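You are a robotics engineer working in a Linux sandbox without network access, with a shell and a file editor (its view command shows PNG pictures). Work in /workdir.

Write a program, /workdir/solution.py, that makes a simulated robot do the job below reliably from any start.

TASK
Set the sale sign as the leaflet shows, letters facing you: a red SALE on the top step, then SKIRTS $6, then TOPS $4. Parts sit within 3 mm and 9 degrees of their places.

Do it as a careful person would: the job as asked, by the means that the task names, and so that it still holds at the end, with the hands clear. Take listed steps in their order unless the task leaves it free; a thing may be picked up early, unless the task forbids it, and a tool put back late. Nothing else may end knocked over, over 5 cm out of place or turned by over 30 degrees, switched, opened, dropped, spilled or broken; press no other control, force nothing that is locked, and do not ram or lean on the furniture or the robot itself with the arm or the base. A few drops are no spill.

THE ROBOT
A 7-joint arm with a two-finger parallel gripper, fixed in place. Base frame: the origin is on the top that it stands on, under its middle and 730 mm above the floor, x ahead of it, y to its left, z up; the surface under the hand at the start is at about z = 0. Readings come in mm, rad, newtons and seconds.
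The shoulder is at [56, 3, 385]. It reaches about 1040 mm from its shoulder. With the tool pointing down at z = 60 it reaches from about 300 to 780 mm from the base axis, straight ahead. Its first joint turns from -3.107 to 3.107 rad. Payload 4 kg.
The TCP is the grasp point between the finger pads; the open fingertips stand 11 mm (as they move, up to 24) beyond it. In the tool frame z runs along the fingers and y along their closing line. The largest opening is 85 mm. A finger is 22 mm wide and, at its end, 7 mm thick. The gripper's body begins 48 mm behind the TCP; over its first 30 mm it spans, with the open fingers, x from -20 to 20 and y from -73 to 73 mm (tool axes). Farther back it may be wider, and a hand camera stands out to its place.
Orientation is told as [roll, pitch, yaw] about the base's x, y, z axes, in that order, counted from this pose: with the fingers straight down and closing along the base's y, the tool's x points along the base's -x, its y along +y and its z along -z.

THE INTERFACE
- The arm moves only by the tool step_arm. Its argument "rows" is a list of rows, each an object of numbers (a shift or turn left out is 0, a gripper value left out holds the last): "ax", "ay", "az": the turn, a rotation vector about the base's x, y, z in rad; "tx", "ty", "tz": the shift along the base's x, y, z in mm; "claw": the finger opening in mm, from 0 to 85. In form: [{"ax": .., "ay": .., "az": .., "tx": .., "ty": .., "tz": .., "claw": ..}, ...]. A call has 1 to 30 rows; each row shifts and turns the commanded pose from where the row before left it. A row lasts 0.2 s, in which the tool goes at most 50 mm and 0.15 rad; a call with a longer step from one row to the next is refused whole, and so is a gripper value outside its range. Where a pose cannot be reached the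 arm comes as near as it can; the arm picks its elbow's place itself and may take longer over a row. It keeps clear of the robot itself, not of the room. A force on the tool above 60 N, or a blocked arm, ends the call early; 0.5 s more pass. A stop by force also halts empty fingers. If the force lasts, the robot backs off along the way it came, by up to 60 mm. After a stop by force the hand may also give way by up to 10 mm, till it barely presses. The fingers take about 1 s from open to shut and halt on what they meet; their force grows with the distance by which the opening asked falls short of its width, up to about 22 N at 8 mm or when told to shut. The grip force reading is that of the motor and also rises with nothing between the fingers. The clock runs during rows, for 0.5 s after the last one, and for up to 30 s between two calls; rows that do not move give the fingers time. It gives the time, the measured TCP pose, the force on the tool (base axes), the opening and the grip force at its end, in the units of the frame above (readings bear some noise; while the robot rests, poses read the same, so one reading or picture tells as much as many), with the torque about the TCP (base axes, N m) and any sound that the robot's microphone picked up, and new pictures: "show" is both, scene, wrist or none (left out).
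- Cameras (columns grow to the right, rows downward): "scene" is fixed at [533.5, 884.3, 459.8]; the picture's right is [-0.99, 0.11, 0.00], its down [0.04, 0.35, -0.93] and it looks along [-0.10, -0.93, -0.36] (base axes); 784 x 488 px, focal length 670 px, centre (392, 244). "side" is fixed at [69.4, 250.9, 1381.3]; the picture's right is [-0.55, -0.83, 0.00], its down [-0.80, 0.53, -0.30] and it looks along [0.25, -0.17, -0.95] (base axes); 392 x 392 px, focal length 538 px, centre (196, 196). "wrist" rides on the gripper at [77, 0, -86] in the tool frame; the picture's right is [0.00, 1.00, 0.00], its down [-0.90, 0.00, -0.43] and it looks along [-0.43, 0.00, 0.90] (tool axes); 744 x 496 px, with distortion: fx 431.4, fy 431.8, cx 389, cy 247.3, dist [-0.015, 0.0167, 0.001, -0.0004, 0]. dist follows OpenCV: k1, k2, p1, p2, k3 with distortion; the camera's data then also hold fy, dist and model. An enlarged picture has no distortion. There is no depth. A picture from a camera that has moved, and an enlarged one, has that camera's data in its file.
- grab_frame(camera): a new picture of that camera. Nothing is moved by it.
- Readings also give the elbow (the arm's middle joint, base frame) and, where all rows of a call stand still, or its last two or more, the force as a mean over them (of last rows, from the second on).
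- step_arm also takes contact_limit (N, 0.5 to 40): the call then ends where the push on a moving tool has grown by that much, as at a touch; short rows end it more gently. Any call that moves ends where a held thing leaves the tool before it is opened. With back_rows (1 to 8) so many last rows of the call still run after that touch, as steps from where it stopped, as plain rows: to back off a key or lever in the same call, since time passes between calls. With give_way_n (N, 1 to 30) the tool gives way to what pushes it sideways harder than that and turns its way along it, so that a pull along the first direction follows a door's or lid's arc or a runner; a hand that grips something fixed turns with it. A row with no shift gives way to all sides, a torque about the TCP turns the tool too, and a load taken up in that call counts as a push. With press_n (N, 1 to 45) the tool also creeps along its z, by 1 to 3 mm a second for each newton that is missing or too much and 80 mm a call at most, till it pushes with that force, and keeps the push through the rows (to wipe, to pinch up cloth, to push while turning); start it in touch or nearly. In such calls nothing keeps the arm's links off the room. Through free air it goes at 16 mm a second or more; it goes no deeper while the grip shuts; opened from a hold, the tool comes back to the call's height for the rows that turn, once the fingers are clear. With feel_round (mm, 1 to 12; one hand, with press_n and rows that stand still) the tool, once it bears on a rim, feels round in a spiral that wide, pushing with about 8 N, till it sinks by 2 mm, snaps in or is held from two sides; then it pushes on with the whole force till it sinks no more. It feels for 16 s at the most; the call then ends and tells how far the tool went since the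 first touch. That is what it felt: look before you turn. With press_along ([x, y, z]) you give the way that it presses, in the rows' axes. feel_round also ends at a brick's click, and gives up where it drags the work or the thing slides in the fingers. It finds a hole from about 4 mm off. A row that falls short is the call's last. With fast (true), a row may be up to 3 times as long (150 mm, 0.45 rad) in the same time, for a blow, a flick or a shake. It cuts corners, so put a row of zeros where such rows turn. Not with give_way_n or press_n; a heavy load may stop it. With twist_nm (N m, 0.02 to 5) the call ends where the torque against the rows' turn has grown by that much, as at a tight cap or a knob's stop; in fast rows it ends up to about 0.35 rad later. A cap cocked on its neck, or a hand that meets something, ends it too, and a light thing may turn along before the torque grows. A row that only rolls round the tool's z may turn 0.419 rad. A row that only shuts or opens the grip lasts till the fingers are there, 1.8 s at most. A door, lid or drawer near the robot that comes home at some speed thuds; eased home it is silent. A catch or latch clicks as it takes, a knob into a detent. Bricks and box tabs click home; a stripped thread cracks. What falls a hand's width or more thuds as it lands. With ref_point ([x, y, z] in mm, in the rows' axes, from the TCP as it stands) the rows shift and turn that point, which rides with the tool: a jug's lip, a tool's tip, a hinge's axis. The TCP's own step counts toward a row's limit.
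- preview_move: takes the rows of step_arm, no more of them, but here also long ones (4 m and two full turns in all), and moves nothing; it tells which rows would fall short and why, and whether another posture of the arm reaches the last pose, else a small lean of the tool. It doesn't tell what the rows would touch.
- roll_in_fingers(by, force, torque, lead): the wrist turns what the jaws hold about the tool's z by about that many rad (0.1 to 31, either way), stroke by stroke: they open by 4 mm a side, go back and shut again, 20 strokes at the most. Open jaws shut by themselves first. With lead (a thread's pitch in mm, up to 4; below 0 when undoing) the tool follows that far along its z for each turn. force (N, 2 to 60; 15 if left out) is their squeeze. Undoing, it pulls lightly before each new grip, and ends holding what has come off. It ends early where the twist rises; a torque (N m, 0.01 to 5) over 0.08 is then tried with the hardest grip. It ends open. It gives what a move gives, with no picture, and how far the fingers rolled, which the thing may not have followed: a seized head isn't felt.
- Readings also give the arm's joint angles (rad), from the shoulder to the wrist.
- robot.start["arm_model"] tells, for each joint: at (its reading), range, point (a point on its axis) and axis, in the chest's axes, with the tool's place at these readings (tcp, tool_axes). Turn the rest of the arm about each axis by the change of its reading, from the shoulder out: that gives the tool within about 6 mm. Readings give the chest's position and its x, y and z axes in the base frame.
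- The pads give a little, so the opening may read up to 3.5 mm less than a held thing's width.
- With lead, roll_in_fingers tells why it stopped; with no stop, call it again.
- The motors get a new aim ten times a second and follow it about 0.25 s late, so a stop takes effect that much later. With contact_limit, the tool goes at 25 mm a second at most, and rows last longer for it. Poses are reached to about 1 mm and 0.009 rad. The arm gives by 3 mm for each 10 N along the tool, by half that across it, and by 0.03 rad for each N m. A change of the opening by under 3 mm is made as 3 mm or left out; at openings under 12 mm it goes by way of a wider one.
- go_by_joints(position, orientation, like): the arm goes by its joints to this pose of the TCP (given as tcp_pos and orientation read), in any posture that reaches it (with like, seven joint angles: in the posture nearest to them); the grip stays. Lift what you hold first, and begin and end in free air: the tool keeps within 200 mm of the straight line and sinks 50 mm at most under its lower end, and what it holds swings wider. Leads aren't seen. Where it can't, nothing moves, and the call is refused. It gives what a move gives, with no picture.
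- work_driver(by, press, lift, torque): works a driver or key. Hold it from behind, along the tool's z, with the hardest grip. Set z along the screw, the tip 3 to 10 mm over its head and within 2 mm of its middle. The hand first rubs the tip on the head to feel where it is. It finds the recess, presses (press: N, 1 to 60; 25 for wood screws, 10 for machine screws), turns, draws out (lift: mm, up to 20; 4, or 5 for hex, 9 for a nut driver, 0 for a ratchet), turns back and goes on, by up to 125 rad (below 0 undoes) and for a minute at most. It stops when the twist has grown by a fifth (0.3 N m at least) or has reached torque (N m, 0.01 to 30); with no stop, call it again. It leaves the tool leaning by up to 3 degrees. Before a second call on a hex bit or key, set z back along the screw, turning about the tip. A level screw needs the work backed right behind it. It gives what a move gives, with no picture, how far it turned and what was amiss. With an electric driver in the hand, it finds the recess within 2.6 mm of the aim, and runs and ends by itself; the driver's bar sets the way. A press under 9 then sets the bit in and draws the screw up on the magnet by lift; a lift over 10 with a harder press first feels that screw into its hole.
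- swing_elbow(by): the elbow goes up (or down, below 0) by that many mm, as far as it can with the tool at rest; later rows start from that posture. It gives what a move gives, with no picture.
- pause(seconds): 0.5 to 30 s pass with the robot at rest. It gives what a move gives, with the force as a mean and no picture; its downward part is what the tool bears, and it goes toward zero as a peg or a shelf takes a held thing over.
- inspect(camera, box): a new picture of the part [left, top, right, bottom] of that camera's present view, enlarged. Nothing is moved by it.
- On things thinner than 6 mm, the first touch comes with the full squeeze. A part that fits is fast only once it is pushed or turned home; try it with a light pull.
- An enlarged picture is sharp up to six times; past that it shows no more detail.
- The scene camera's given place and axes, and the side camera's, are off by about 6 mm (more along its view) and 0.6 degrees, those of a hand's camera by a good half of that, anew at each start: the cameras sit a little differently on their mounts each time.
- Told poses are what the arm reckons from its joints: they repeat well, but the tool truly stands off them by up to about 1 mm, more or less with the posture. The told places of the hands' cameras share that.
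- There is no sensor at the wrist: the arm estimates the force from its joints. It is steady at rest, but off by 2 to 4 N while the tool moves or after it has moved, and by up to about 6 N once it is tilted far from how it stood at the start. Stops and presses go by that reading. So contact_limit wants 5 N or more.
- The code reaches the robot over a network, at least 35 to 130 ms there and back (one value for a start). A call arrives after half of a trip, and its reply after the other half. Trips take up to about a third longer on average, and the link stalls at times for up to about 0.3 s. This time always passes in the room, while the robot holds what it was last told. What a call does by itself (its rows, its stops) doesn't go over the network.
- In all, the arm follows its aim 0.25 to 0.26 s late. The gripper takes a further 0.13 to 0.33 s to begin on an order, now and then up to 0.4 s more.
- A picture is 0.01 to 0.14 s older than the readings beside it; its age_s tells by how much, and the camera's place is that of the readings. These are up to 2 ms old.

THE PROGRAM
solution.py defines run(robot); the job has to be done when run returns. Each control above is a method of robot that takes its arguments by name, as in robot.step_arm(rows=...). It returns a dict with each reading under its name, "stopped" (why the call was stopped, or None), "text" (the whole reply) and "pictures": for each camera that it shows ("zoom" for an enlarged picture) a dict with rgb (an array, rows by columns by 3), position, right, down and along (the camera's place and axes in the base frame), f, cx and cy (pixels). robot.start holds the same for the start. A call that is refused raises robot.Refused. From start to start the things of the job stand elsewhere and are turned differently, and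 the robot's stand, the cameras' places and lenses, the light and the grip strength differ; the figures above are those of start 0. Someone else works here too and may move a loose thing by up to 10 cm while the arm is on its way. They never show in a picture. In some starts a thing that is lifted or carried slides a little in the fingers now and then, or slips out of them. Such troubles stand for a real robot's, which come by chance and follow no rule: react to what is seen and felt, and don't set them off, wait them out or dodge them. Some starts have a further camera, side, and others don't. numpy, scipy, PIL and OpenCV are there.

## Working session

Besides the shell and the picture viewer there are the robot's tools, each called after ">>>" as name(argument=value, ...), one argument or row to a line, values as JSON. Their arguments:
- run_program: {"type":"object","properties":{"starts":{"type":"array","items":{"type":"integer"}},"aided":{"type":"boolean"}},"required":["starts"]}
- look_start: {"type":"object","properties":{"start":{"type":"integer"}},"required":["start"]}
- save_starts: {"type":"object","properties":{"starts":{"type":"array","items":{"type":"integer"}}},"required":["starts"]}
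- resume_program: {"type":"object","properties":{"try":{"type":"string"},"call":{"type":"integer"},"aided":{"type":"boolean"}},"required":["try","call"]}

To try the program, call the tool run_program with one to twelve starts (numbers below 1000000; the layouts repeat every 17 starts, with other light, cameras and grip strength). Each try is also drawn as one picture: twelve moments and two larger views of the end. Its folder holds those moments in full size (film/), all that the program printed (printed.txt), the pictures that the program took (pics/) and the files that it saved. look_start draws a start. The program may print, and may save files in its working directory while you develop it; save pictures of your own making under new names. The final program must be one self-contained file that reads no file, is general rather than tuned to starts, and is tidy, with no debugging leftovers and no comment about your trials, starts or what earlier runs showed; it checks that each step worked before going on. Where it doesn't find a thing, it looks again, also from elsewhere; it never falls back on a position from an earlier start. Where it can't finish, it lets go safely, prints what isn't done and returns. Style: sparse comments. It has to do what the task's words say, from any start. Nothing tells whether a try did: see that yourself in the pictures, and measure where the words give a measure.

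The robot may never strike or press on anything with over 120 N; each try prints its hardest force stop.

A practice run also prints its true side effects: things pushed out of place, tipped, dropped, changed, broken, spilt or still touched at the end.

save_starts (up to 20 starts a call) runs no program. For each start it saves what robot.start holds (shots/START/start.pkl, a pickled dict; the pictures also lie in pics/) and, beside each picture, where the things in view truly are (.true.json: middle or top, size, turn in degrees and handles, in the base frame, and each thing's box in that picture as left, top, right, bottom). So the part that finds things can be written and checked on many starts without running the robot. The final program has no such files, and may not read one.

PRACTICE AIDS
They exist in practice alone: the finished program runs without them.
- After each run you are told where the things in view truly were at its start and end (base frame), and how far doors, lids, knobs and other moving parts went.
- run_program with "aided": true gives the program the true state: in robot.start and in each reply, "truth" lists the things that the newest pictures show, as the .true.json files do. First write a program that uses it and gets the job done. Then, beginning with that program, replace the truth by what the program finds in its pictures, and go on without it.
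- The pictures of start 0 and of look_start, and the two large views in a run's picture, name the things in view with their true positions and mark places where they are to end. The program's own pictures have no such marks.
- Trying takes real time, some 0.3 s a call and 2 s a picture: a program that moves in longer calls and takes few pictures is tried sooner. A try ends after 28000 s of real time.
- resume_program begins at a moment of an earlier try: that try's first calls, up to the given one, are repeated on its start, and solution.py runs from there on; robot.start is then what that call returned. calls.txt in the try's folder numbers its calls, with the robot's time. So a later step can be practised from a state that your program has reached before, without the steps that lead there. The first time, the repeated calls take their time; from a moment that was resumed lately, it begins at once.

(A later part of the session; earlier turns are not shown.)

```bash
cd /workdir && ls && wc -l src/* && cat build.sh drop.sh && cat src/a_head.py src/b_arm.py
```

```text
base_x.py
build.sh
dev.py
drop.sh
drops.pkl
dump.py
ed.py
kin.py
lib.py
pics
rp.py
runs
shots
sm.sh
solution.py
src
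start0
t10.py
t11.py
t12.py
t13.py
t14.py
t15.py
t16.py
t17.py
t18.py
t19.py
t2.py
t20.py
t21.py
t22.py
t23.py
t24.py
t25.py
t26.py
t27.py
t28.py
t29.py
t3.py
t30.py
t31.py
t32.py
t33.py
t4.py
t5.py
t6.py
t7.py
t8.py
t9.py
t_arm.py
v
  112 src/a_head.py
  171 src/b_arm.py
  154 src/c_view.py
   46 src/d_glyph.py
  123 src/d_holder.py
   98 src/e_hand.py
   36 src/f_grasp.py
  256 src/g_job.py
   34 src/x_motion.py
   26 src/x_run1.py
   28 src/y_drop.py
   43 src/z_debug.py
 1127 total
cd /workdir; cat src/[a-h]_*.py src/z_debug.py > solution.py; python -c "import solution"
cd /workdir; sh build.sh; echo "DROP = $1" >> solution.py; cat src/y_drop.py >> solution.py
"""Sets the sale sign: reads the tiles in the racks and stands them in the slots of the stepped block."""
import itertools

import cv2
import numpy as np
from scipy.spatial.transform import Rotation

# The sign, top step first: (colour, glyph, step, mm to the right of the block's middle).
SIGN = ([("red", g, 0, 37 * k - 55.5) for k, g in enumerate("SALE")]
        + [("white", g, 1, 37 * k - 146) for k, g in enumerate("SKIRTS")]
        + [("yellow", "$", 1, 109), ("yellow", "6", 1, 146)]
        + [("white", g, 2, 37 * k - 146) for k, g in enumerate("TOPS")]
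        + [("yellow", "$", 2, 109), ("yellow", "4", 2, 146)])

# Sizes in mm. In the frame of a tile or a holder x runs to the reader's right, y away from the reader.
TILE = np.array([32.0, 8.0, 44.0])
SLOT = np.array([33.5, 9.5, 11.0])
UP = np.array([0.0, 0.0, 1.0])
DOWNWARD = np.diag([-1.0, 1.0, -1.0])


class Trouble(Exception):
    """Something that ends the job."""


class Setback(Trouble):
    """Something that another go may mend."""


class Blocked(Setback):
    pass


class Slipped(Setback):
    pass


def rot(vector):
    return Rotation.from_rotvec(np.asarray(vector, float)).as_matrix()


def rotvec(matrix):
    return Rotation.from_matrix(matrix).as_rotvec()


def spin(axis, angle):
    """Rotation about a unit axis, for one angle or an array of them."""
    x, y, z = axis
    k = np.array([[0, -z, y], [z, 0, -x], [-y, x, 0]], float)
    a = np.asarray(angle, float)[..., None, None]
    return np.eye(3) + np.sin(a) * k + (1 - np.cos(a)) * (k @ k)


def rx(angle):
    return spin((1, 0, 0), angle)


def ry(angle):
    return spin((0, 1, 0), angle)


def rz(angle):
    return spin((0, 0, 1), angle)


def unit(v):
    return v / np.maximum(np.linalg.norm(v, axis=-1, keepdims=True), 1e-9)


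def wrap(angle):
    return (angle + np.pi) % (2 * np.pi) - np.pi


def pose(p=(0, 0, 0), R=None):
    p = np.asarray(p, float)
    R = np.eye(3) if R is None else R
    T = np.zeros(np.broadcast_shapes(p.shape[:-1], R.shape[:-2]) + (4, 4))
    T[..., :3, :3], T[..., :3, 3], T[..., 3, 3] = R, p, 1
    return T


def inv(T):
    return np.linalg.inv(T)


def apply(T, points):
    return np.asarray(points, float) @ np.swapaxes(T[..., :3, :3], -1, -2) + (
        T[..., None, :3, 3] if T.ndim > 2 else T[:3, 3])


def shifted(T, shift):
    return pose(shift) @ T


def nudged(T, step):
    """T shifted by step[:3] and turned by step[3:], both in its own axes."""
    return T @ pose(step[:3], rot(step[3:]))


def heading(T):
    return np.arctan2(T[1, 0], T[0, 0])


def apart(A, B):
    return np.linalg.norm(A[:3, 3] - B[:3, 3]), np.linalg.norm(rotvec(A[:3, :3].T @ B[:3, :3]))


def box_distance(points, low, high):
    d = np.maximum(np.asarray(low, float) - points, points - np.asarray(high, float))
    return np.linalg.norm(np.maximum(d, 0), axis=-1) + np.minimum(d.max(-1), 0)


# Balls that cover the hand: x, y, z in the tool frame and radius.
HAND = np.array([[0, 0, -250, 42], [0, 0, -200, 42], [0, 0, -150, 42], [0, 0, -100, 42], [55, 25, -165, 30],
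                 [55, -25, -165, 30], [82, 0, -97, 20], [-52, 0, -100, 28], [0, 48, -62, 18], [0, -48, -62, 18],
                 [0, 22, -28, 20], [0, -22, -28, 20], [0, 0, 8, 22]], float)
FAR = 5000.0


class Arm:
    """Kinematics, and postures and paths that keep clear of the shelf, the walls and the robot's stand."""

    def __init__(self, start):
        model = start["arm_model"]
        chest = pose(start["chest position"], np.array(start["chest axes"], float).T)
        self.zero = np.array(model["at"])
        self.limits = np.array(model["range"])
        self.points = apply(chest, model["point"])
        self.axes = unit(np.array(model["axis"]) @ chest[:3, :3].T)
        self.tool = chest @ pose(model["tcp"], Rotation.from_matrix(np.array(model["tool_axes"]).T).as_matrix())
        self.shoulder = np.array([*self.points[0, :2], self.points[1, 2]])
        self.upper = np.linalg.norm(self.points[3] - self.points[1])
        self.fore = np.linalg.norm(self.points[5] - self.points[3])
        self.hand = np.linalg.norm(self.tool[:3, 3] - self.points[5])
        self.bench = None

    def forward(self, q):
        q = np.atleast_2d(q)
        T = pose(np.zeros((len(q), 3)))
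        points, axes = [], []
        for k in range(7):
            points.append(T[:, :3, :3] @ self.points[k] + T[:, :3, 3])
            axes.append(T[:, :3, :3] @ self.axes[k])
            R = spin(self.axes[k], q[:, k] - self.zero[k])
            T = T @ pose(self.points[k] - R @ self.points[k], R)
        return T @ self.tool, np.stack(points, 1), np.stack(axes, 1)

    def follow(self, q, T, rounds=4):
        """The joints nearest to q that give the poses T, and whether they do."""
        q = np.array(np.atleast_2d(q))
        for k in range(rounds + 1):
            now, points, axes = self.forward(q)
            miss = np.hstack([(T[..., :3, 3] - now[:, :3, 3]) / 300,
                              rotvec(T[..., :3, :3] @ now[:, :3, :3].transpose(0, 2, 1))])
            if k < rounds:
                J = np.concatenate([np.cross(axes, now[:, None, :3, 3] - points) / 300, axes], 2)
                step = J @ np.linalg.solve(J.transpose(0, 2, 1) @ J + 1e-5 * np.eye(6), miss[..., None])
                q += np.clip(step[..., 0], -0.3, 0.3)
        inside = np.all((q > self.limits[:, 0] + 0.02) & (q < self.limits[:, 1] - 0.02), 1)
        return q, inside & (q[:, 3] > 0.25) & (np.abs(miss).max(1) < 2e-3)

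    def inverse(self, T, elbow_height):
        """Joints with the elbow swung to the left, down to the given height."""
        wrist = T[:, :3, 3] - self.hand * T[:, :3, 2] - self.shoulder
        d = np.linalg.norm(wrist, axis=1, keepdims=True)
        n = wrist / d
        a = np.clip((self.upper ** 2 - self.fore ** 2 + d * d) / (2 * d), 0, self.upper - 1)
        radius = np.sqrt(self.upper ** 2 - a * a)
        left = unit(np.cross(UP, n))
        up = np.cross(n, left)
        c = np.clip((elbow_height[:, None] - self.shoulder[2] - a * n[:, 2:]) / (radius * up[:, 2:] + 1e-9), -1, 1)
        elbow = a * n + radius * (c * up + np.sqrt(1 - c * c) * left)

        def polar(v):
            return np.arctan2(v[:, 1], v[:, 0]), np.arctan2(np.hypot(v[:, 0], v[:, 1]), v[:, 2])

        q1, q2 = polar(elbow)
        R = rz(q1) @ ry(q2)
        q3, q4 = polar(np.einsum("nji,nj->ni", R, wrist - elbow))
        R = R @ rz(q3) @ ry(q4)
        q5, q6 = polar(np.einsum("nji,nj->ni", R, T[:, :3, 2]))
        R = R @ rz(q5) @ ry(q6)
        q7, _ = polar(np.einsum("nji,nj->ni", R, -T[:, :3, 0]))
        return self.follow(np.stack([q1, q2, -q3, q4, -q5, q6, -q7], 1), T)

    def room(self, q, floor=None):
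        """Least gap between the arm and what is around it; below floor the bench counts as filled."""
        T, points, axes = self.forward(q)
        t = np.linspace(0, 1, 7)[None, 1:, None]
        upper = points[:, 1:2] + t * (points[:, 3:4] - points[:, 1:2])
        fore = points[:, 3:4] + t * (points[:, 5:6] - points[:, 3:4])
        elbow = points[:, 3:4] + np.array([[-20], [20]]) * axes[:, 3:4]
        balls = np.concatenate([upper, elbow, fore, apply(T, HAND[:, :3])], 1)
        radii = np.r_[50, 50, 50, 50, 52, 52, 52, 52, 52, 46, 46, 44, 44, 52, HAND[:, 3]]
        mast = np.hypot(balls[..., 0] + 59, balls[..., 1] - 160) - 35
        column = np.hypot(np.linalg.norm(balls[..., :2] - self.shoulder[:2], axis=-1),
                          np.maximum(balls[..., 2] - self.shoulder[2], 0)) - 55
        column[:, :6] = FAR
        along, rest = unit(points[:, 3:4] - points[:, 1:2]), balls - points[:, 1:2]
        itself = np.linalg.norm(rest - along * np.clip((rest * along).sum(2, keepdims=True), 0, self.upper), axis=2) - 62
        itself[:, :14] = FAR
        gaps = [mast, column, itself, box_distance(balls, (-90, -115, 0), (120, 215, 106)) + 12, balls[..., 2] + 25,
                box_distance(balls, (-90, 110, 760), (15, 210, 860))]
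        if floor is not None:
            gaps.append(balls[..., 2] - floor + 15)
        if self.bench is not None:
            b = apply(inv(self.bench), balls)
            leaflet = np.maximum((135 + 0.6 * b[..., 2] - b[..., 1]) / 1.17,
                                 box_distance(b, (-230, 0, 0), (260, FAR, 265)))
            gaps += [box_distance(b, (-FAR, -65, 605), (FAR, FAR, FAR)), 360 - b[..., 1], 690 - b[..., 0], leaflet + 10]
        return (np.min(gaps, 0) - radii).min(1)

    def postures(self, routes):
        """For each route, a row of poses, the roomiest joints to begin it with and the least room along it."""
        extra = np.array([0, -45, -100, 45, 100, 180])
        many = np.repeat(routes, len(extra), 0)
        first, ok = self.inverse(many[:, 0], np.minimum(430 + 0.55 * many[:, 0, 2, 3], 525) + np.tile(extra, len(routes)))
        q, room = first.copy(), np.where(ok & (np.abs(first[:, 5]) < 1.86), self.room(first), -FAR)
        for k in range(1, many.shape[1]):
            live = room > -20
            if live.any():
                q[live], ok = self.follow(q[live], many[live, k])
                room[live] = np.minimum(room[live], np.where(ok, self.room(q[live]), -FAR))
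        room = room.reshape(len(routes), -1)
        best = np.argmax(np.minimum(room, 25) - np.abs(extra) / 50, 1)
        rows = np.arange(len(routes))
        return first.reshape(len(routes), -1, 7)[rows, best], room[rows, best]

    def path(self, a, b, floor, seed=0):
        """Joint waypoints from a to b. The shoulder changes sides with the upper arm upright, clear of the shelf."""
        if a[1] * b[1] > 0:
            return self.leg(a, b, floor, seed)

        def hubs(way):
            sides = [way if q[1] > 0 else np.clip(way + 2.9 * np.sign(q[0]), -2.9, 2.9) for q in (a, b)]
            return np.array([[q1, 0, q1 - way, 2.35, 0, np.pi - 2.35, b[6]] for q1 in sides])

        ways = wrap(heading(self.bench) + np.pi - np.radians(np.arange(0, 45, 3)))
        first, second = max(map(hubs, ways), key=lambda h: min(self.room(h).min(), 25) - abs(h[0, 0] - h[0, 2] - ways[4]))
        return self.leg(a, first, floor, seed) + [second] + self.leg(second, b, floor, seed)

    def leg(self, a, b, floor, seed):
        """Bends the straight way through a few waypoints until it has room, by the cross-entropy method."""
        ends = np.array([a, b])
        at_ends = self.room(ends, floor)
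        rng = np.random.default_rng(seed)

        def lack(ways, count):
            t = np.linspace(0, 1, count)[:, None]
            line = (ways[:, :-1, None] * (1 - t) + ways[:, 1:, None] * t).reshape(-1, 7)
            need = np.minimum(22, (at_ends - 2 + 25 * np.abs(line[:, None] - ends).max(2)).min(1))
            return np.maximum(need - self.room(line, floor), 0).reshape(len(ways), -1)

        def complete(vias):
            q = vias.reshape(-1, 7).copy()
            down = -(rz(q[:, 0]) @ ry(q[:, 1]) @ rz(-q[:, 2]) @ ry(q[:, 3]))[:, 2]
            q[:, 4], q[:, 5] = -np.arctan2(down[:, 1], down[:, 0]), np.arccos(down[:, 2])
            q = np.clip(q, self.limits[:, 0] + 0.08, self.limits[:, 1] - 0.08).reshape(vias.shape)
            return np.concatenate([np.tile(a, (len(q), 1, 1)), q, np.tile(b, (len(q), 1, 1))], 1)

        best = ends, lack(ends[None], 60).max() + (100 if seed else 0)
        for count, spread in ((1, 0.15), (2, 0.4), (2, 0.9), (3, 0.6), (3, 1.0), (3, 1.0)):
            if best[1] < 3:
                break
            mean = np.linspace(a, b, count + 2)[1:-1]
            width = spread * np.tile([1, 0.6, 1, 0.6, 0, 0, 0], (count, 1))
            for _ in range(6 * count + 2):
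                vias = rng.normal(mean, width, (60 * count, count, 7))
                ways = complete(vias)
                short = lack(ways, 12)
                length = np.linalg.norm(np.diff(ways, axis=1)[..., :6], axis=2).sum(1)
                order = np.argsort(short.max(1) + 2 * short.mean(1) + 3 * length)[:8 * count]
                mean, width = vias[order].mean(0), 0.4 * width + 0.7 * vias[order].std(0)
                worst = lack(ways[order[:1]], 40).max()
                if worst < best[1]:
                    best = ways[order[0]], worst
                if best[1] < 1:
                    break
        if best[1] > 10:
            raise Blocked("no clear way for the arm")
        return list(best[0][1:])
```

```bash
cd /workdir && cat src/c_view.py src/d_glyph.py
```

```text
def camera_pose(picture):
    axes = np.array([picture[k] for k in ("right", "down", "along")], float).T
    return pose(picture["position"], Rotation.from_matrix(axes).as_matrix())


class View:
    """A picture with its camera; hand holds the boxes of the gripper that hide a part of it."""

    def __init__(self, picture, offset=(0, 0, 0), hand=()):
        self.pose = shifted(camera_pose(picture), offset)
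        self.eye = self.pose[:3, 3]
        self.focal = np.array([picture["f"], picture.get("fy") or picture["f"]])
        self.centre = np.array([picture["cx"], picture["cy"]])
        self.rgb = np.asarray(picture["rgb"], np.float32)
        if picture.get("dist") is not None:
            lens = np.vstack([np.c_[np.diag(self.focal), self.centre], UP])
            self.rgb = cv2.undistort(self.rgb, lens, np.array(picture["dist"], float))
        self.size = np.array(self.rgb.shape[1::-1])
        self.hand = list(hand)
        log = np.log(cv2.GaussianBlur(self.rgb, (0, 0), 0.8) + 4)
        self.tone = np.dstack([log[..., 1], log[..., 0] - log[..., 1], log[..., 1] - log[..., 2]])
        some = self.tone[::4, ::4].reshape(-1, 3)
        some = some[(some[:, 0] > np.median(some[:, 0])) & (some[:, 0] < np.log(250))]
        self.tone -= np.median(some[np.argsort(np.abs(some[:, 1:] - 0.05).sum(1))[:len(some) // 3 + 1]], 0)

    def pixels(self, points):
        p = (points - self.eye) @ self.pose[:3, :3]
        return p[..., :2] / np.maximum(p[..., 2:], 1) * self.focal + self.centre

    def frames(self, uv, margin=4):
        return np.all((uv > margin) & (uv < self.size - 1 - margin), -1)

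    def sees(self, points, boxes=()):
        """Whether points are in the picture and behind none of the boxes, each given as (pose, low, high)."""
        clear = self.frames(self.pixels(points))
        for T, low, high in self.hand + list(boxes):
            start, end = apply(inv(T), self.eye), apply(inv(T), points + 0.6 * unit(self.eye - points))
            t = (np.array([low, high]) - start) / (end - start + 1e-9)[..., None, :]
            clear &= t.min(-2).max(-1) > np.minimum(t.max(-2).min(-1), 1)
        return clear

    def sample(self, image, uv):
        flat = np.clip(uv, -9, 9999).reshape(len(uv), -1, 2).astype(np.float32)
        return cv2.remap(image, flat, None, cv2.INTER_LINEAR, borderMode=cv2.BORDER_REPLICATE).reshape(
            uv.shape[:-1] + image.shape[2:])


def line(a, b, piece, signed=False):
    """Pieces of an edge as rows of (middle, half length, signed). A signed edge is brighter on its left."""
    a, b = np.array(a, float), np.array(b, float)
    n = max(1, int(round(np.linalg.norm(b - a) / piece)))
    return np.c_[a + (np.arange(n)[:, None] + 0.5) / n * (b - a), np.tile([*(b - a) * 0.3 / n, signed], (n, 1))]


def rim(low, high, z, pieces, signed=False):
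    corners = [(low[0], low[1], z), (low[0], high[1], z), (high[0], high[1], z), (high[0], low[1], z)]
    return np.vstack([line(corners[k - 1], corners[k], pieces[k % 2], signed) for k in range(4)])


def carried(T, edges):
    return np.c_[apply(T, edges[:, :3]), edges[:, 3:6] @ T[:3, :3].T, edges[:, 6]]


def across(view, edges):
    """The ends of edge pieces in the picture, and their normals there."""
    a, b = view.pixels(edges[:, :3] - edges[:, 3:6]), view.pixels(edges[:, :3] + edges[:, 3:6])
    return a, b, unit((b - a)[:, ::-1] * (1, -1))


def contrast(slope, signed):
    return np.where(signed > 0, slope.mean(-1), np.linalg.norm(slope, axis=-1) / 1.5)


def trace(view, edges, reach):
    """The best step in the picture within reach px of each edge piece: place, normal and strength."""
    a, b, normal = across(view, edges)
    offsets = np.arange(-reach - 1, reach + 1.1, 0.5)
    along = a[:, None] + np.linspace(0, 1, 5)[:, None] * (b - a)[:, None]
    profile = view.sample(view.rgb, along[:, :, None] + offsets[:, None] * normal[:, None, None]).mean(1)
    slope = contrast(profile[:, 2:] - profile[:, :-2], edges[:, 6:]) / (profile.mean((1, 2))[:, None] + 15)
    peak = (slope[:, 1:-1] >= slope[:, :-2]) & (slope[:, 1:-1] >= slope[:, 2:])
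    worth = peak * slope[:, 1:-1] * (1 - 0.6 * (offsets[2:-2] / reach) ** 2)
    rows, k = np.arange(len(edges)), worth.argmax(1)
    left, top, right = (slope[rows, k + j] for j in range(3))
    shift = offsets[k + 2] + np.clip(0.25 * (right - left) / np.maximum(2 * top - left - right, 1e-6), -0.25, 0.25)
    return (a + b) / 2 + shift[:, None] * normal, normal, peak[rows, k] * top


def fit(view, edges, T, spread, reaches=(6, 3, 2)):
    """Moves T, by about spread at most, till the edges lie on the picture's; tells which of them do."""
    if len(edges) < 3:
        return T, np.zeros(len(edges), bool)
    step, prior = np.zeros(6), np.diag(np.asarray(spread, float) ** -2)
    probes = np.diag([0.1] * 3 + [0.001] * 3)
    for reach in reaches:
        found, normal, strength = trace(view, carried(nudged(T, step), edges), reach)

        def miss(x):
            return ((view.pixels(apply(nudged(T, x), edges[:, :3])) - found) * normal).sum(1)

        for scale in (0.8, 0.4, 0.25):
            r = miss(step)
            J = np.array([(miss(step + d) - r) / d.sum() for d in probes])
            weight = np.clip(strength / 0.05, 0, 1) ** 2 / (1 + (r / (scale * reach)) ** 2) ** 2
            step = step - np.linalg.solve(J * weight @ J.T + prior, J * weight @ r + prior @ step)
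    return nudged(T, step), (np.abs(miss(step)) < 1) & (strength > 0.02)


def comb(view, edges, poses, blur):
    """For each of many like poses, how well the edges meet steps in the blurred picture."""
    image = cv2.GaussianBlur(np.log(view.rgb + 15), (0, 0), blur)
    slopes = np.dstack(np.gradient(image, axis=(1, 0))) * blur
    normal = across(view, carried(poses[len(poses) // 2], edges))[2].astype(np.float32)
    uv = view.pixels(apply(poses, edges[:, :3]))
    u, v = np.moveaxis(np.clip(uv + 0.5, 0, view.size - 1).astype(int), -1, 0)
    slope = slopes[v, u]
    slope = slope[..., :3] * normal[:, :1] + slope[..., 3:] * normal[:, 1:]
    return (np.tanh(contrast(slope, edges[:, 6]) / 0.06) * view.frames(uv)).mean(1)


def grid(*axes):
    return np.stack(np.meshgrid(*axes, indexing="ij"), -1).reshape(-1, len(axes))


def span(reach, step):
    return np.arange(-(reach // step), reach // step + 1) * step


def finger_tip(opening):
    return np.sqrt(57 ** 2 - (opening / 2 - 6) ** 2) - 33


def hand_boxes(tool, opening):
    y, z = opening / 2, finger_tip(opening)
    return [(tool, (-13, y - 1, z - 42), (13, y + 20, z + 2)), (tool, (-13, -y - 20, z - 42), (13, 1 - y, z + 2)),
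            (tool, (-20, -80, -70), (20, 80, z - 37))]


def camera_offset(view, tool, opening):
    """How far the hand camera truly is from its told place, in tool axes, found from the finger pads."""
    edges, tip = [], finger_tip(opening) - 2.9
    for side in (-1, 1):
        face, inner, outer = side * (opening / 2 + np.array([0, 1.3, 6.35]))
        edges += [line(*[(11, inner, tip), (11, inner, tip - 35)][::side], 5, True),
                  line(*[(11, outer, tip - 35), (11, outer, tip - 12)][::side], 5, True),
                  line((11, inner, tip), (11, outer, tip), 1.7), line((11, inner, tip - 35), (11, outer, tip - 35), 1.7),
                  line((-11, face, tip - 4), (-11, face, tip - 28), 6)]
    edges = np.vstack(edges)
    poses = tool @ pose(grid(*[span(7, 0.5)] * 3))
    marks = comb(view, edges, poses, 1.5)
    T, good = fit(view, edges, poses[marks.argmax()], [2] * 3 + [0.003] * 3, (3, 2, 2))
    return -apply(inv(tool), apply(T, (0, 0, 10))) + (0, 0, 10), good.mean()


# The tiles' typeface: 18 rows of 16 cells, each 1.4 mm square, centred 29.3 mm above the foot.
GLYPHS = {
    "$": "0000018007e01ff01d301d001d000f8007f001f801b819381db81ff80ff0018001000000",
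    "3": "000007e00ff01e781c380038003800f003e001f000780038003c3c3c1e781ff807e00000",
    "4": "000000f001f001f003f0077006700e700c70187038703dfc3ffc3ffc0070007000700000",
    "5": "00001ff81ff01c001c001c001dc01ff01ff80838003c003c003c3c381ff81ff007e00000",
    "6": "000003e00ff00c301c00180018003ff03ff83c383c381c3c1c381c381f780ff007e00000",
    "A": "000003c007e007e007e00ff00e700e701e781c381ffc3ffc3ffc381e781e700e700e0000",
    "C": "000003f00ff81e3c380e7800700070007000700070007000780e3c0e1f3c0ff807e00000",
    "E": "00007ffc7ffe7ffc7800780078007c007ffc7ffc7fe878007800780078007ffe7ffe0000",
    "I": "0000038003800380038003c003c003c003c003c003c003c003c003c003c003c003c00000",
    "K": "000060187038707070e071c073807f807f807bc071e070e070f07078703c701e000e0000",
    "L": "180038003c003c003c003c003c003c003c003c003c00380038003c003e003ffc3ffc0060",
    "N": "0000380c780c7c0c7e0c7e0c770c730c738c71cc71cc70ec70fe707e707e703e201c0000",
    "O": "000000000ff01ff8381c780e700e700e700e700e700e700e381e3c3c1ff80ff000000000",
    "P": "00003ff03ff8783c781e780e781e781e783c7ff87ff07800780078007800780078000000",
    "R": "00003fc07ff8783c701c700e700e701c7e387ff07bf0707070787038701c701e300c0000",
    "S": "00000ff01ff8383c381c38003c003f801ff003fc003c001e101e781e3c3c3ffc0ff00000",
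    "T": "00007ffe7ffe03c003c003c003c003c003c003c003c003c003c003c003c003c003c00000",
}


def stencil(code):
    cells = np.unpackbits(np.frombuffer(bytes.fromhex(code), np.uint8)).reshape(18, 16).astype(np.float32)
    return cv2.GaussianBlur(np.pad(np.kron(cells, np.ones((2, 2), np.float32)), ((0, 0), (2, 2))), (0, 0), 1.1)


STENCILS = {glyph: stencil(code) for glyph, code in GLYPHS.items()}


def colour_of(view, points):
    _, red, yellow = np.median(view.sample(view.tone, view.pixels(points)[None])[0], 0)
    return "red" if red > 0.55 else "yellow" if yellow > 0.42 else "white"


def read_face(view, T):
    """The tile whose foot is at T as (colour, glyph), and how well its face matches that glyph."""
    colour = colour_of(view, apply(T, grid(span(10, 2), span(2, 1), [TILE[2]])))
    face = grid(29.3 - span(14.7, 0.7), span(14.7, 0.7), [-TILE[1] / 2])[:, [1, 2, 0]]
    side = int(len(face) ** 0.5)
    ink = np.log(view.sample(view.rgb, view.pixels(apply(T, face)).reshape(side, side, 2))[..., 1] + 60)
    ink = cv2.morphologyEx(ink if colour == "red" else -ink, cv2.MORPH_TOPHAT, np.ones((11, 15)))
    mark, glyph = max((cv2.matchTemplate(ink, shape, cv2.TM_CCOEFF_NORMED).max(), g) for g, shape in STENCILS.items())
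    return (colour, glyph), mark
```

```bash
cd /workdir && cat src/d_holder.py src/e_hand.py src/f_grasp.py
```

```text
TILE_BOX = (-TILE[0] / 2, -TILE[1] / 2, 0), (TILE[0] / 2, TILE[1] / 2, TILE[2])
UNREAD = ("unread", "tile")


def ramp(x, low, high):
    return np.clip((x - low) / (high - low), 0, 1)


def level(T):
    return pose((*T[:2, 3], 0), rz(heading(T)))


class Holder:
    """The block or a rack: decks as (low corner, high corner), slots by the middle of their mouth."""

    def __init__(self, name, decks, slots, tile=None):
        self.name, self.decks, self.slots = name, np.array(decks, float), np.array(slots, float)
        self.tiles = [tile] * len(slots)
        self.low, self.high = self.decks[:, 0].min(0), self.decks[:, 1].max(0)
        self.pose = None

    def seat(self, k):
        """The pose of a tile's foot in slot k, in the holder's frame."""
        return pose(self.slots[k] - UP * SLOT[2])

    def corners(self):
        return apply(self.pose, grid(*zip(self.low, self.high)))

    def boxes(self, T):
        filled = [(T @ self.seat(k), *TILE_BOX) for k, tile in enumerate(self.tiles) if tile]
        return [(T, low, high) for low, high in self.decks] + filled

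    def slot_edges(self, k, filled):
        mouth = self.slots[k]
        size, z = (TILE, mouth[2] + TILE[2] - SLOT[2]) if filled else (SLOT, mouth[2])
        return rim(mouth - size / 2, mouth + size / 2, z, (8, 4), not filled)

    def edges(self, view, T):
        """The edges that show with the holder at T."""
        edges = np.vstack([rim(low, high, high[2], (16, 10)) for low, high in self.decks]
                          + [self.slot_edges(k, tile) for k, tile in enumerate(self.tiles)])
        return edges[view.sees(apply(T, edges[:, :3]), self.boxes(T))]

    def shows(self, view, T, k, filled):
        """The share of the edges of a tile's top, or of an empty slot, that the picture has at slot k."""
        edges = carried(T, self.slot_edges(k, filled))
        edges = edges[view.frames(view.pixels(edges[:, :3])) & view.sees(edges[:, :3] + 2 * unit(view.eye - edges[:, :3]))]
        if len(edges) < 4:
            return 0.0
        play = 1 + 1.2 * view.focal[0] / np.linalg.norm(edges[0, :3] - view.eye)
        return np.mean(trace(view, edges, play)[2] > 0.035)

    def wood(self, view):
        light, red, yellow = np.moveaxis(view.tone, -1, 0)
        pale = ramp((yellow - red) / 0.09 + (light + 0.7) / 0.4, -0.8, 0.8)
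        wood = ramp(red, 0.06, 0.15) * ramp(2 * red - yellow, -0.1, 0.05)
        return wood * np.where(red > 0.55, self.name != "block", 1 - pale if self.name == "block" else pale)

    def patches(self, view, centre, reach, count):
        """Places and turns at which the holder's outline best covers wood of its colour."""
        wood, xs = self.wood(view).astype(np.float32), span(reach + 200, 5)
        maps = []
        for z in (0, 0.7 * self.high[2], self.high[2]):
            points = (grid(xs, xs, [z]) + (*centre[:2], 0)).reshape(len(xs), len(xs), 3)
            maps.append(view.sample(wood, view.pixels(points)) * view.sees(points))
        cell, yaws = grid(span(215, 5), span(215, 5), [1]), np.radians(np.arange(0, 180, 4))
        marks = []
        for yaw in yaws:
            gap = box_distance(cell @ rz(yaw), (*self.low[:2], -FAR), (*self.high[:2], FAR)).reshape(87, 87)
            inner, ring = (gap < 0) * np.where(gap > -25, 1, 0.4), (gap > 4) & (gap < 24)
            marks.append(cv2.filter2D(maps[1], -1, inner / inner.sum())
                         - cv2.filter2D(np.minimum(maps[0], maps[2]), -1, 0.5 * ring / ring.sum()))
        turn, mark, found = np.argmax(marks, 0), np.max(marks, 0), []
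        x, y = np.meshgrid(xs, xs, indexing="ij")
        mark[np.hypot(x, y) > reach] = -1
        for _ in range(count):
            at = np.unravel_index(mark.argmax(), mark.shape)
            found.append((mark[at], pose((centre[0] + x[at], centre[1] + y[at], 0), rz(yaws[turn[at]]))))
            mark[np.hypot(x - x[at], y - y[at]) < 150] = -1
        return found

    def settle(self, view, T, reach, turn):
        """Fits the holder's edges near T; gives the pose and the share of them met, along or across it."""
        edges = self.edges(view, T)
        if len(edges) < 12:
            return T, 0.0
        if reach:
            step = max(1.0, reach / 8)
            x, y, yaw = grid(span(reach, step), span(reach, step), span(turn, step / self.high[0])).T
            poses = T @ pose(np.c_[x, y, 0 * x], rz(yaw))
            blur = max(1.0, 0.5 * step * view.focal[0] / np.linalg.norm(T[:3, 3] - view.eye))
            T = poses[comb(view, edges[::1 + len(edges) // 250], poses, blur).argmax()]
        spread = (20, 20, 1.5 if view.hand else 12, 0.006, 0.006, 0.1) if reach else (1.5, 1.5, 1, 0.003, 0.003, 0.005)
        for reaches in ((6, 4), (3, 2)):
            edges = self.edges(view, T)
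            T, good = fit(view, edges, T, spread, reaches)
        crease = (np.cross(UP, edges[:, 3:6]) * (apply(inv(T), view.eye) - edges[:, :3])).sum(1) > 0
        due, lengthwise = good | ~crease | (edges[:, 6] > 0), edges[:, 3] != 0
        deck = np.any(np.abs(edges[:, :2]) > (170, 72) if self.name == "block" else np.abs(edges[:, :2]) > (85, 85), 1)
        self.dbg = [(int(good[p & deck].sum()), int(due[p & deck].sum())) for p in (lengthwise, ~lengthwise)]
        return T, min((good[part].sum() + 1) / (due[part].sum() + 2) for part in (lengthwise, ~lengthwise))

    def search(self, view, centre, reach, known):
        """The best fit within reach of a place; turned much as before if the turn is known, else any way."""
        fits = [(self.pose, 0.0)]
        turns = np.arange(0, 2 * np.pi, np.pi if self.name == "block" else np.pi / 2)
        for mark, T in self.patches(view, centre, reach, 2):
            off = np.abs(wrap(heading(T) + turns - heading(self.pose)))
            if mark > 0.15:
                fits += [self.settle(view, T @ pose(R=rz(turn)), 16, 0.1) for turn in turns[np.argsort(off)[:2 - known]]]
        return max(fits, key=lambda f: f[1])


def sign_block():
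    decks = [((-175, 25 - 50 * k, 0), (175, 75 - 50 * k, 56 - 20 * k)) for k in range(3)]
    return Holder("block", decks, [(x, 50 - 50 * k, 56 - 20 * k) for _, _, k, x in SIGN])


def tile_rack(name):
    slots = [(43 * (column - 1.5), 58 * row, 16) for row in (-1, 0, 1) for column in range(4)]
    return Holder(name, [((-90, -87, 0), (90, 87, 16))], slots, UNREAD)


MOUNT = pose((77, 0, -86.3), np.array([(0, 1, 0), (-0.90283, 0, -0.43), (-0.43, 0, 0.90283)]).T)
CARRY = 165.0
FLOOR = 115.0


class Hand:
    """Moves the tool and takes its pictures. aim is the commanded pose, tool the measured one."""

    def __init__(self, robot):
        self.robot, self.arm = robot, Arm(robot.start)
        self.offset, self.holding = np.zeros(3), False
        self.note(robot.start)
        self.aim = self.tool

    def note(self, reply):
        self.reply, self.q, self.opening = reply, np.array(reply["joint angles"]), reply["grip_width"]
        self.tool = pose(reply["tcp_pos"], Rotation.from_euler("xyz", reply["orientation"]).as_matrix() @ DOWNWARD)
        self.picture = (reply.get("pictures") or {}).get("wrist")
        if reply["stopped"]:
            self.aim = self.tool
        if self.holding and (self.opening < 4 or "left the tool" in str(reply["stopped"])):
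            self.holding = False
            raise Slipped("the tile slipped out")
        return not reply["stopped"]

    def look(self):
        if self.picture is None:
            self.picture = self.robot.grab_frame(camera="wrist")["pictures"]["wrist"]
        self.tool = camera_pose(self.picture) @ inv(MOUNT)
        return View(self.picture, self.tool[:3, :3] @ self.offset, hand_boxes(self.tool, self.opening))

    def rows(self, route, step=40.0):
        rows = []
        for A, B in zip([self.aim, *route], route):
            move = np.r_[B[:3, 3] - A[:3, 3], rotvec(B[:3, :3] @ A[:3, :3].T)]
            n = int(max(np.linalg.norm(move[:3]) / step, np.linalg.norm(move[3:]) / 0.12)) + 1
            rows += [dict(zip(("tx", "ty", "tz", "ax", "ay", "az"), (move / n).tolist())) for _ in range(n)]
        return rows

    def glide(self, *route, step=40.0, claw=None, **options):
        """Straight through the poses; false if stopped."""
        rows = self.rows(route, step)
        if claw is not None:
            rows[0]["claw"] = claw
        self.aim = route[-1]
        return all(self.note(self.robot.step_arm(rows=rows[k:k + 30], **options)) for k in range(0, len(rows), 30))

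    def grip(self, claw):
        self.holding = False
        self.note(self.robot.step_arm(rows=[{"claw": claw}]))
        self.holding = claw == 0 and self.opening > 4

    def reaches(self, route):
        return "every row is in reach" in self.robot.preview_move(rows=self.rows(route, 20))["text"].lower()

    def travel(self, goal):
        """Goes to the given joint angles along a planned path; false if there is none."""
        for seed in range(3):
            try:
                return all(self.swing(q) for q in self.arm.path(self.q, goal, FLOOR, seed))
            except (self.robot.Refused, Blocked):
                pass
        return False

    def swing(self, goal):
        for q in np.linspace(self.q, goal, int(np.abs(goal - self.q).max() / 1.6) + 2)[1:]:
            T = self.arm.forward(q)[0][0]
            turn = Rotation.from_matrix(T[:3, :3] @ DOWNWARD).as_euler("xyz")
            reply = self.robot.go_by_joints(position=T[:3, 3].tolist(), orientation=turn.tolist(), like=q.tolist())
            self.aim = T
            if not self.note(reply):
                return False
        return True

    def vantage(self, points, seed, front=None):
        """Goes where the camera has all the points in view and, with front, looks at upright faces turned that way."""
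        rng, n = np.random.default_rng(seed), 20000
        R = rot(rng.normal(0, 0.25, (n, 3)) * (1, 1, 0)) @ rz(rng.uniform(-np.pi, np.pi, n)) @ DOWNWARD
        ray = np.c_[rng.uniform(-0.5, 0.5, n), rng.uniform(-0.35, -0.1, n), np.ones(n)] * rng.uniform(180, 420, (n, 1))
        T = pose(points.mean(0) - (R @ apply(MOUNT, ray)[..., None])[..., 0], R)
        eye = T @ MOUNT
        seen = apply(inv(eye), points)
        x, y = seen[..., 0] / seen[..., 2], seen[..., 1] / seen[..., 2]
        cost = ray[:, 2] / 100 + 3 * (1 + R[:, 2, 2]) + 30 * np.maximum.reduce([np.abs(x) - 0.78, -0.53 - y, y - 0.08, 0 * x]).max(1)
        if front is not None:
            back = unit(eye[:, None, :3, 3] - points)
            slant = np.arctan2(back @ front, back[..., 2])
            cost += 20 * np.maximum.reduce([0.4 - back @ front, slant - 0.85, 0 * slant]).max(1)
        cost += FAR * (T[:, 2, 3] < CARRY) + rng.uniform(0, min(seed, 2), n)
        some = np.argsort(cost)[:400]
        q, room = self.arm.postures(T[some, None])
        cost = cost[some] + 0.3 * np.abs(q - self.q).max(1) + FAR * (room < 25)
        for k in np.argsort(cost)[:5]:
            if cost[k] < FAR and self.travel(q[k]):
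                return self.look()
        raise Setback("no place to look from")


def grasp(lean, side):
    """The tool in the frame of a tile's foot: leaning in the tile's plane, the camera on its right (side 1) or left."""
    R = ry(np.radians(lean)) @ rz(np.pi * (side > 0)) @ DOWNWARD
    return pose(UP * (TILE[2] - 11) - 12 * R[:, 2], R)


GRASPS = [(lean, side) for side in (1, -1) for lean in range(-44, 45, 4) if lean * side < 33]
LIFT = 55.0
AJAR = 24.0


def approaches(arm, tools):
    """For each tool pose at a slot: the gate above it, the joints there and the room on the way down."""
    outward = tools[:, :3, 3] - arm.hand * tools[:, :3, 2] - arm.shoulder
    outward = unit(outward * (1, 1, 0))
    routes = []
    for k in (0, 35, 70):
        gate = shifted(tools, k * outward + UP * np.maximum(CARRY - tools[:, 2:3, 3], LIFT + 20))
        lift = shifted(tools, UP * LIFT)
        routes.append(np.stack([gate, (gate + lift) / 2, lift, (lift + tools) / 2, tools], 1))
    routes = np.stack(routes, 1)
    q, room = arm.postures(routes.reshape(-1, 5, 4, 4))
    room = room.reshape(-1, 3)
    rows, best = np.arange(len(tools)), np.argmax(np.minimum(room, 20) - [0, 2, 4], 1)
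    return routes[rows, best, 0], q.reshape(-1, 3, 7)[rows, best], room[rows, best]


def held_edges(view, T):
    """The edges of a tile at T that show when it is seen edge on."""
    x, y, z = TILE / (2, 2, 1) * (np.sign(apply(inv(T), view.eye)[0]), 1, 1)
    edges = [line((u, -y, w), (u, y, w), 1.6)[1:-1] for u, w in ((x, 1), (x, z), (-x, z))]
    for v in (-y, y):
        edges += [line((x, v, 0), (x, v, z), 5), line((x, v, z), (-x, v, z), 5)]
    return np.vstack(edges)
```

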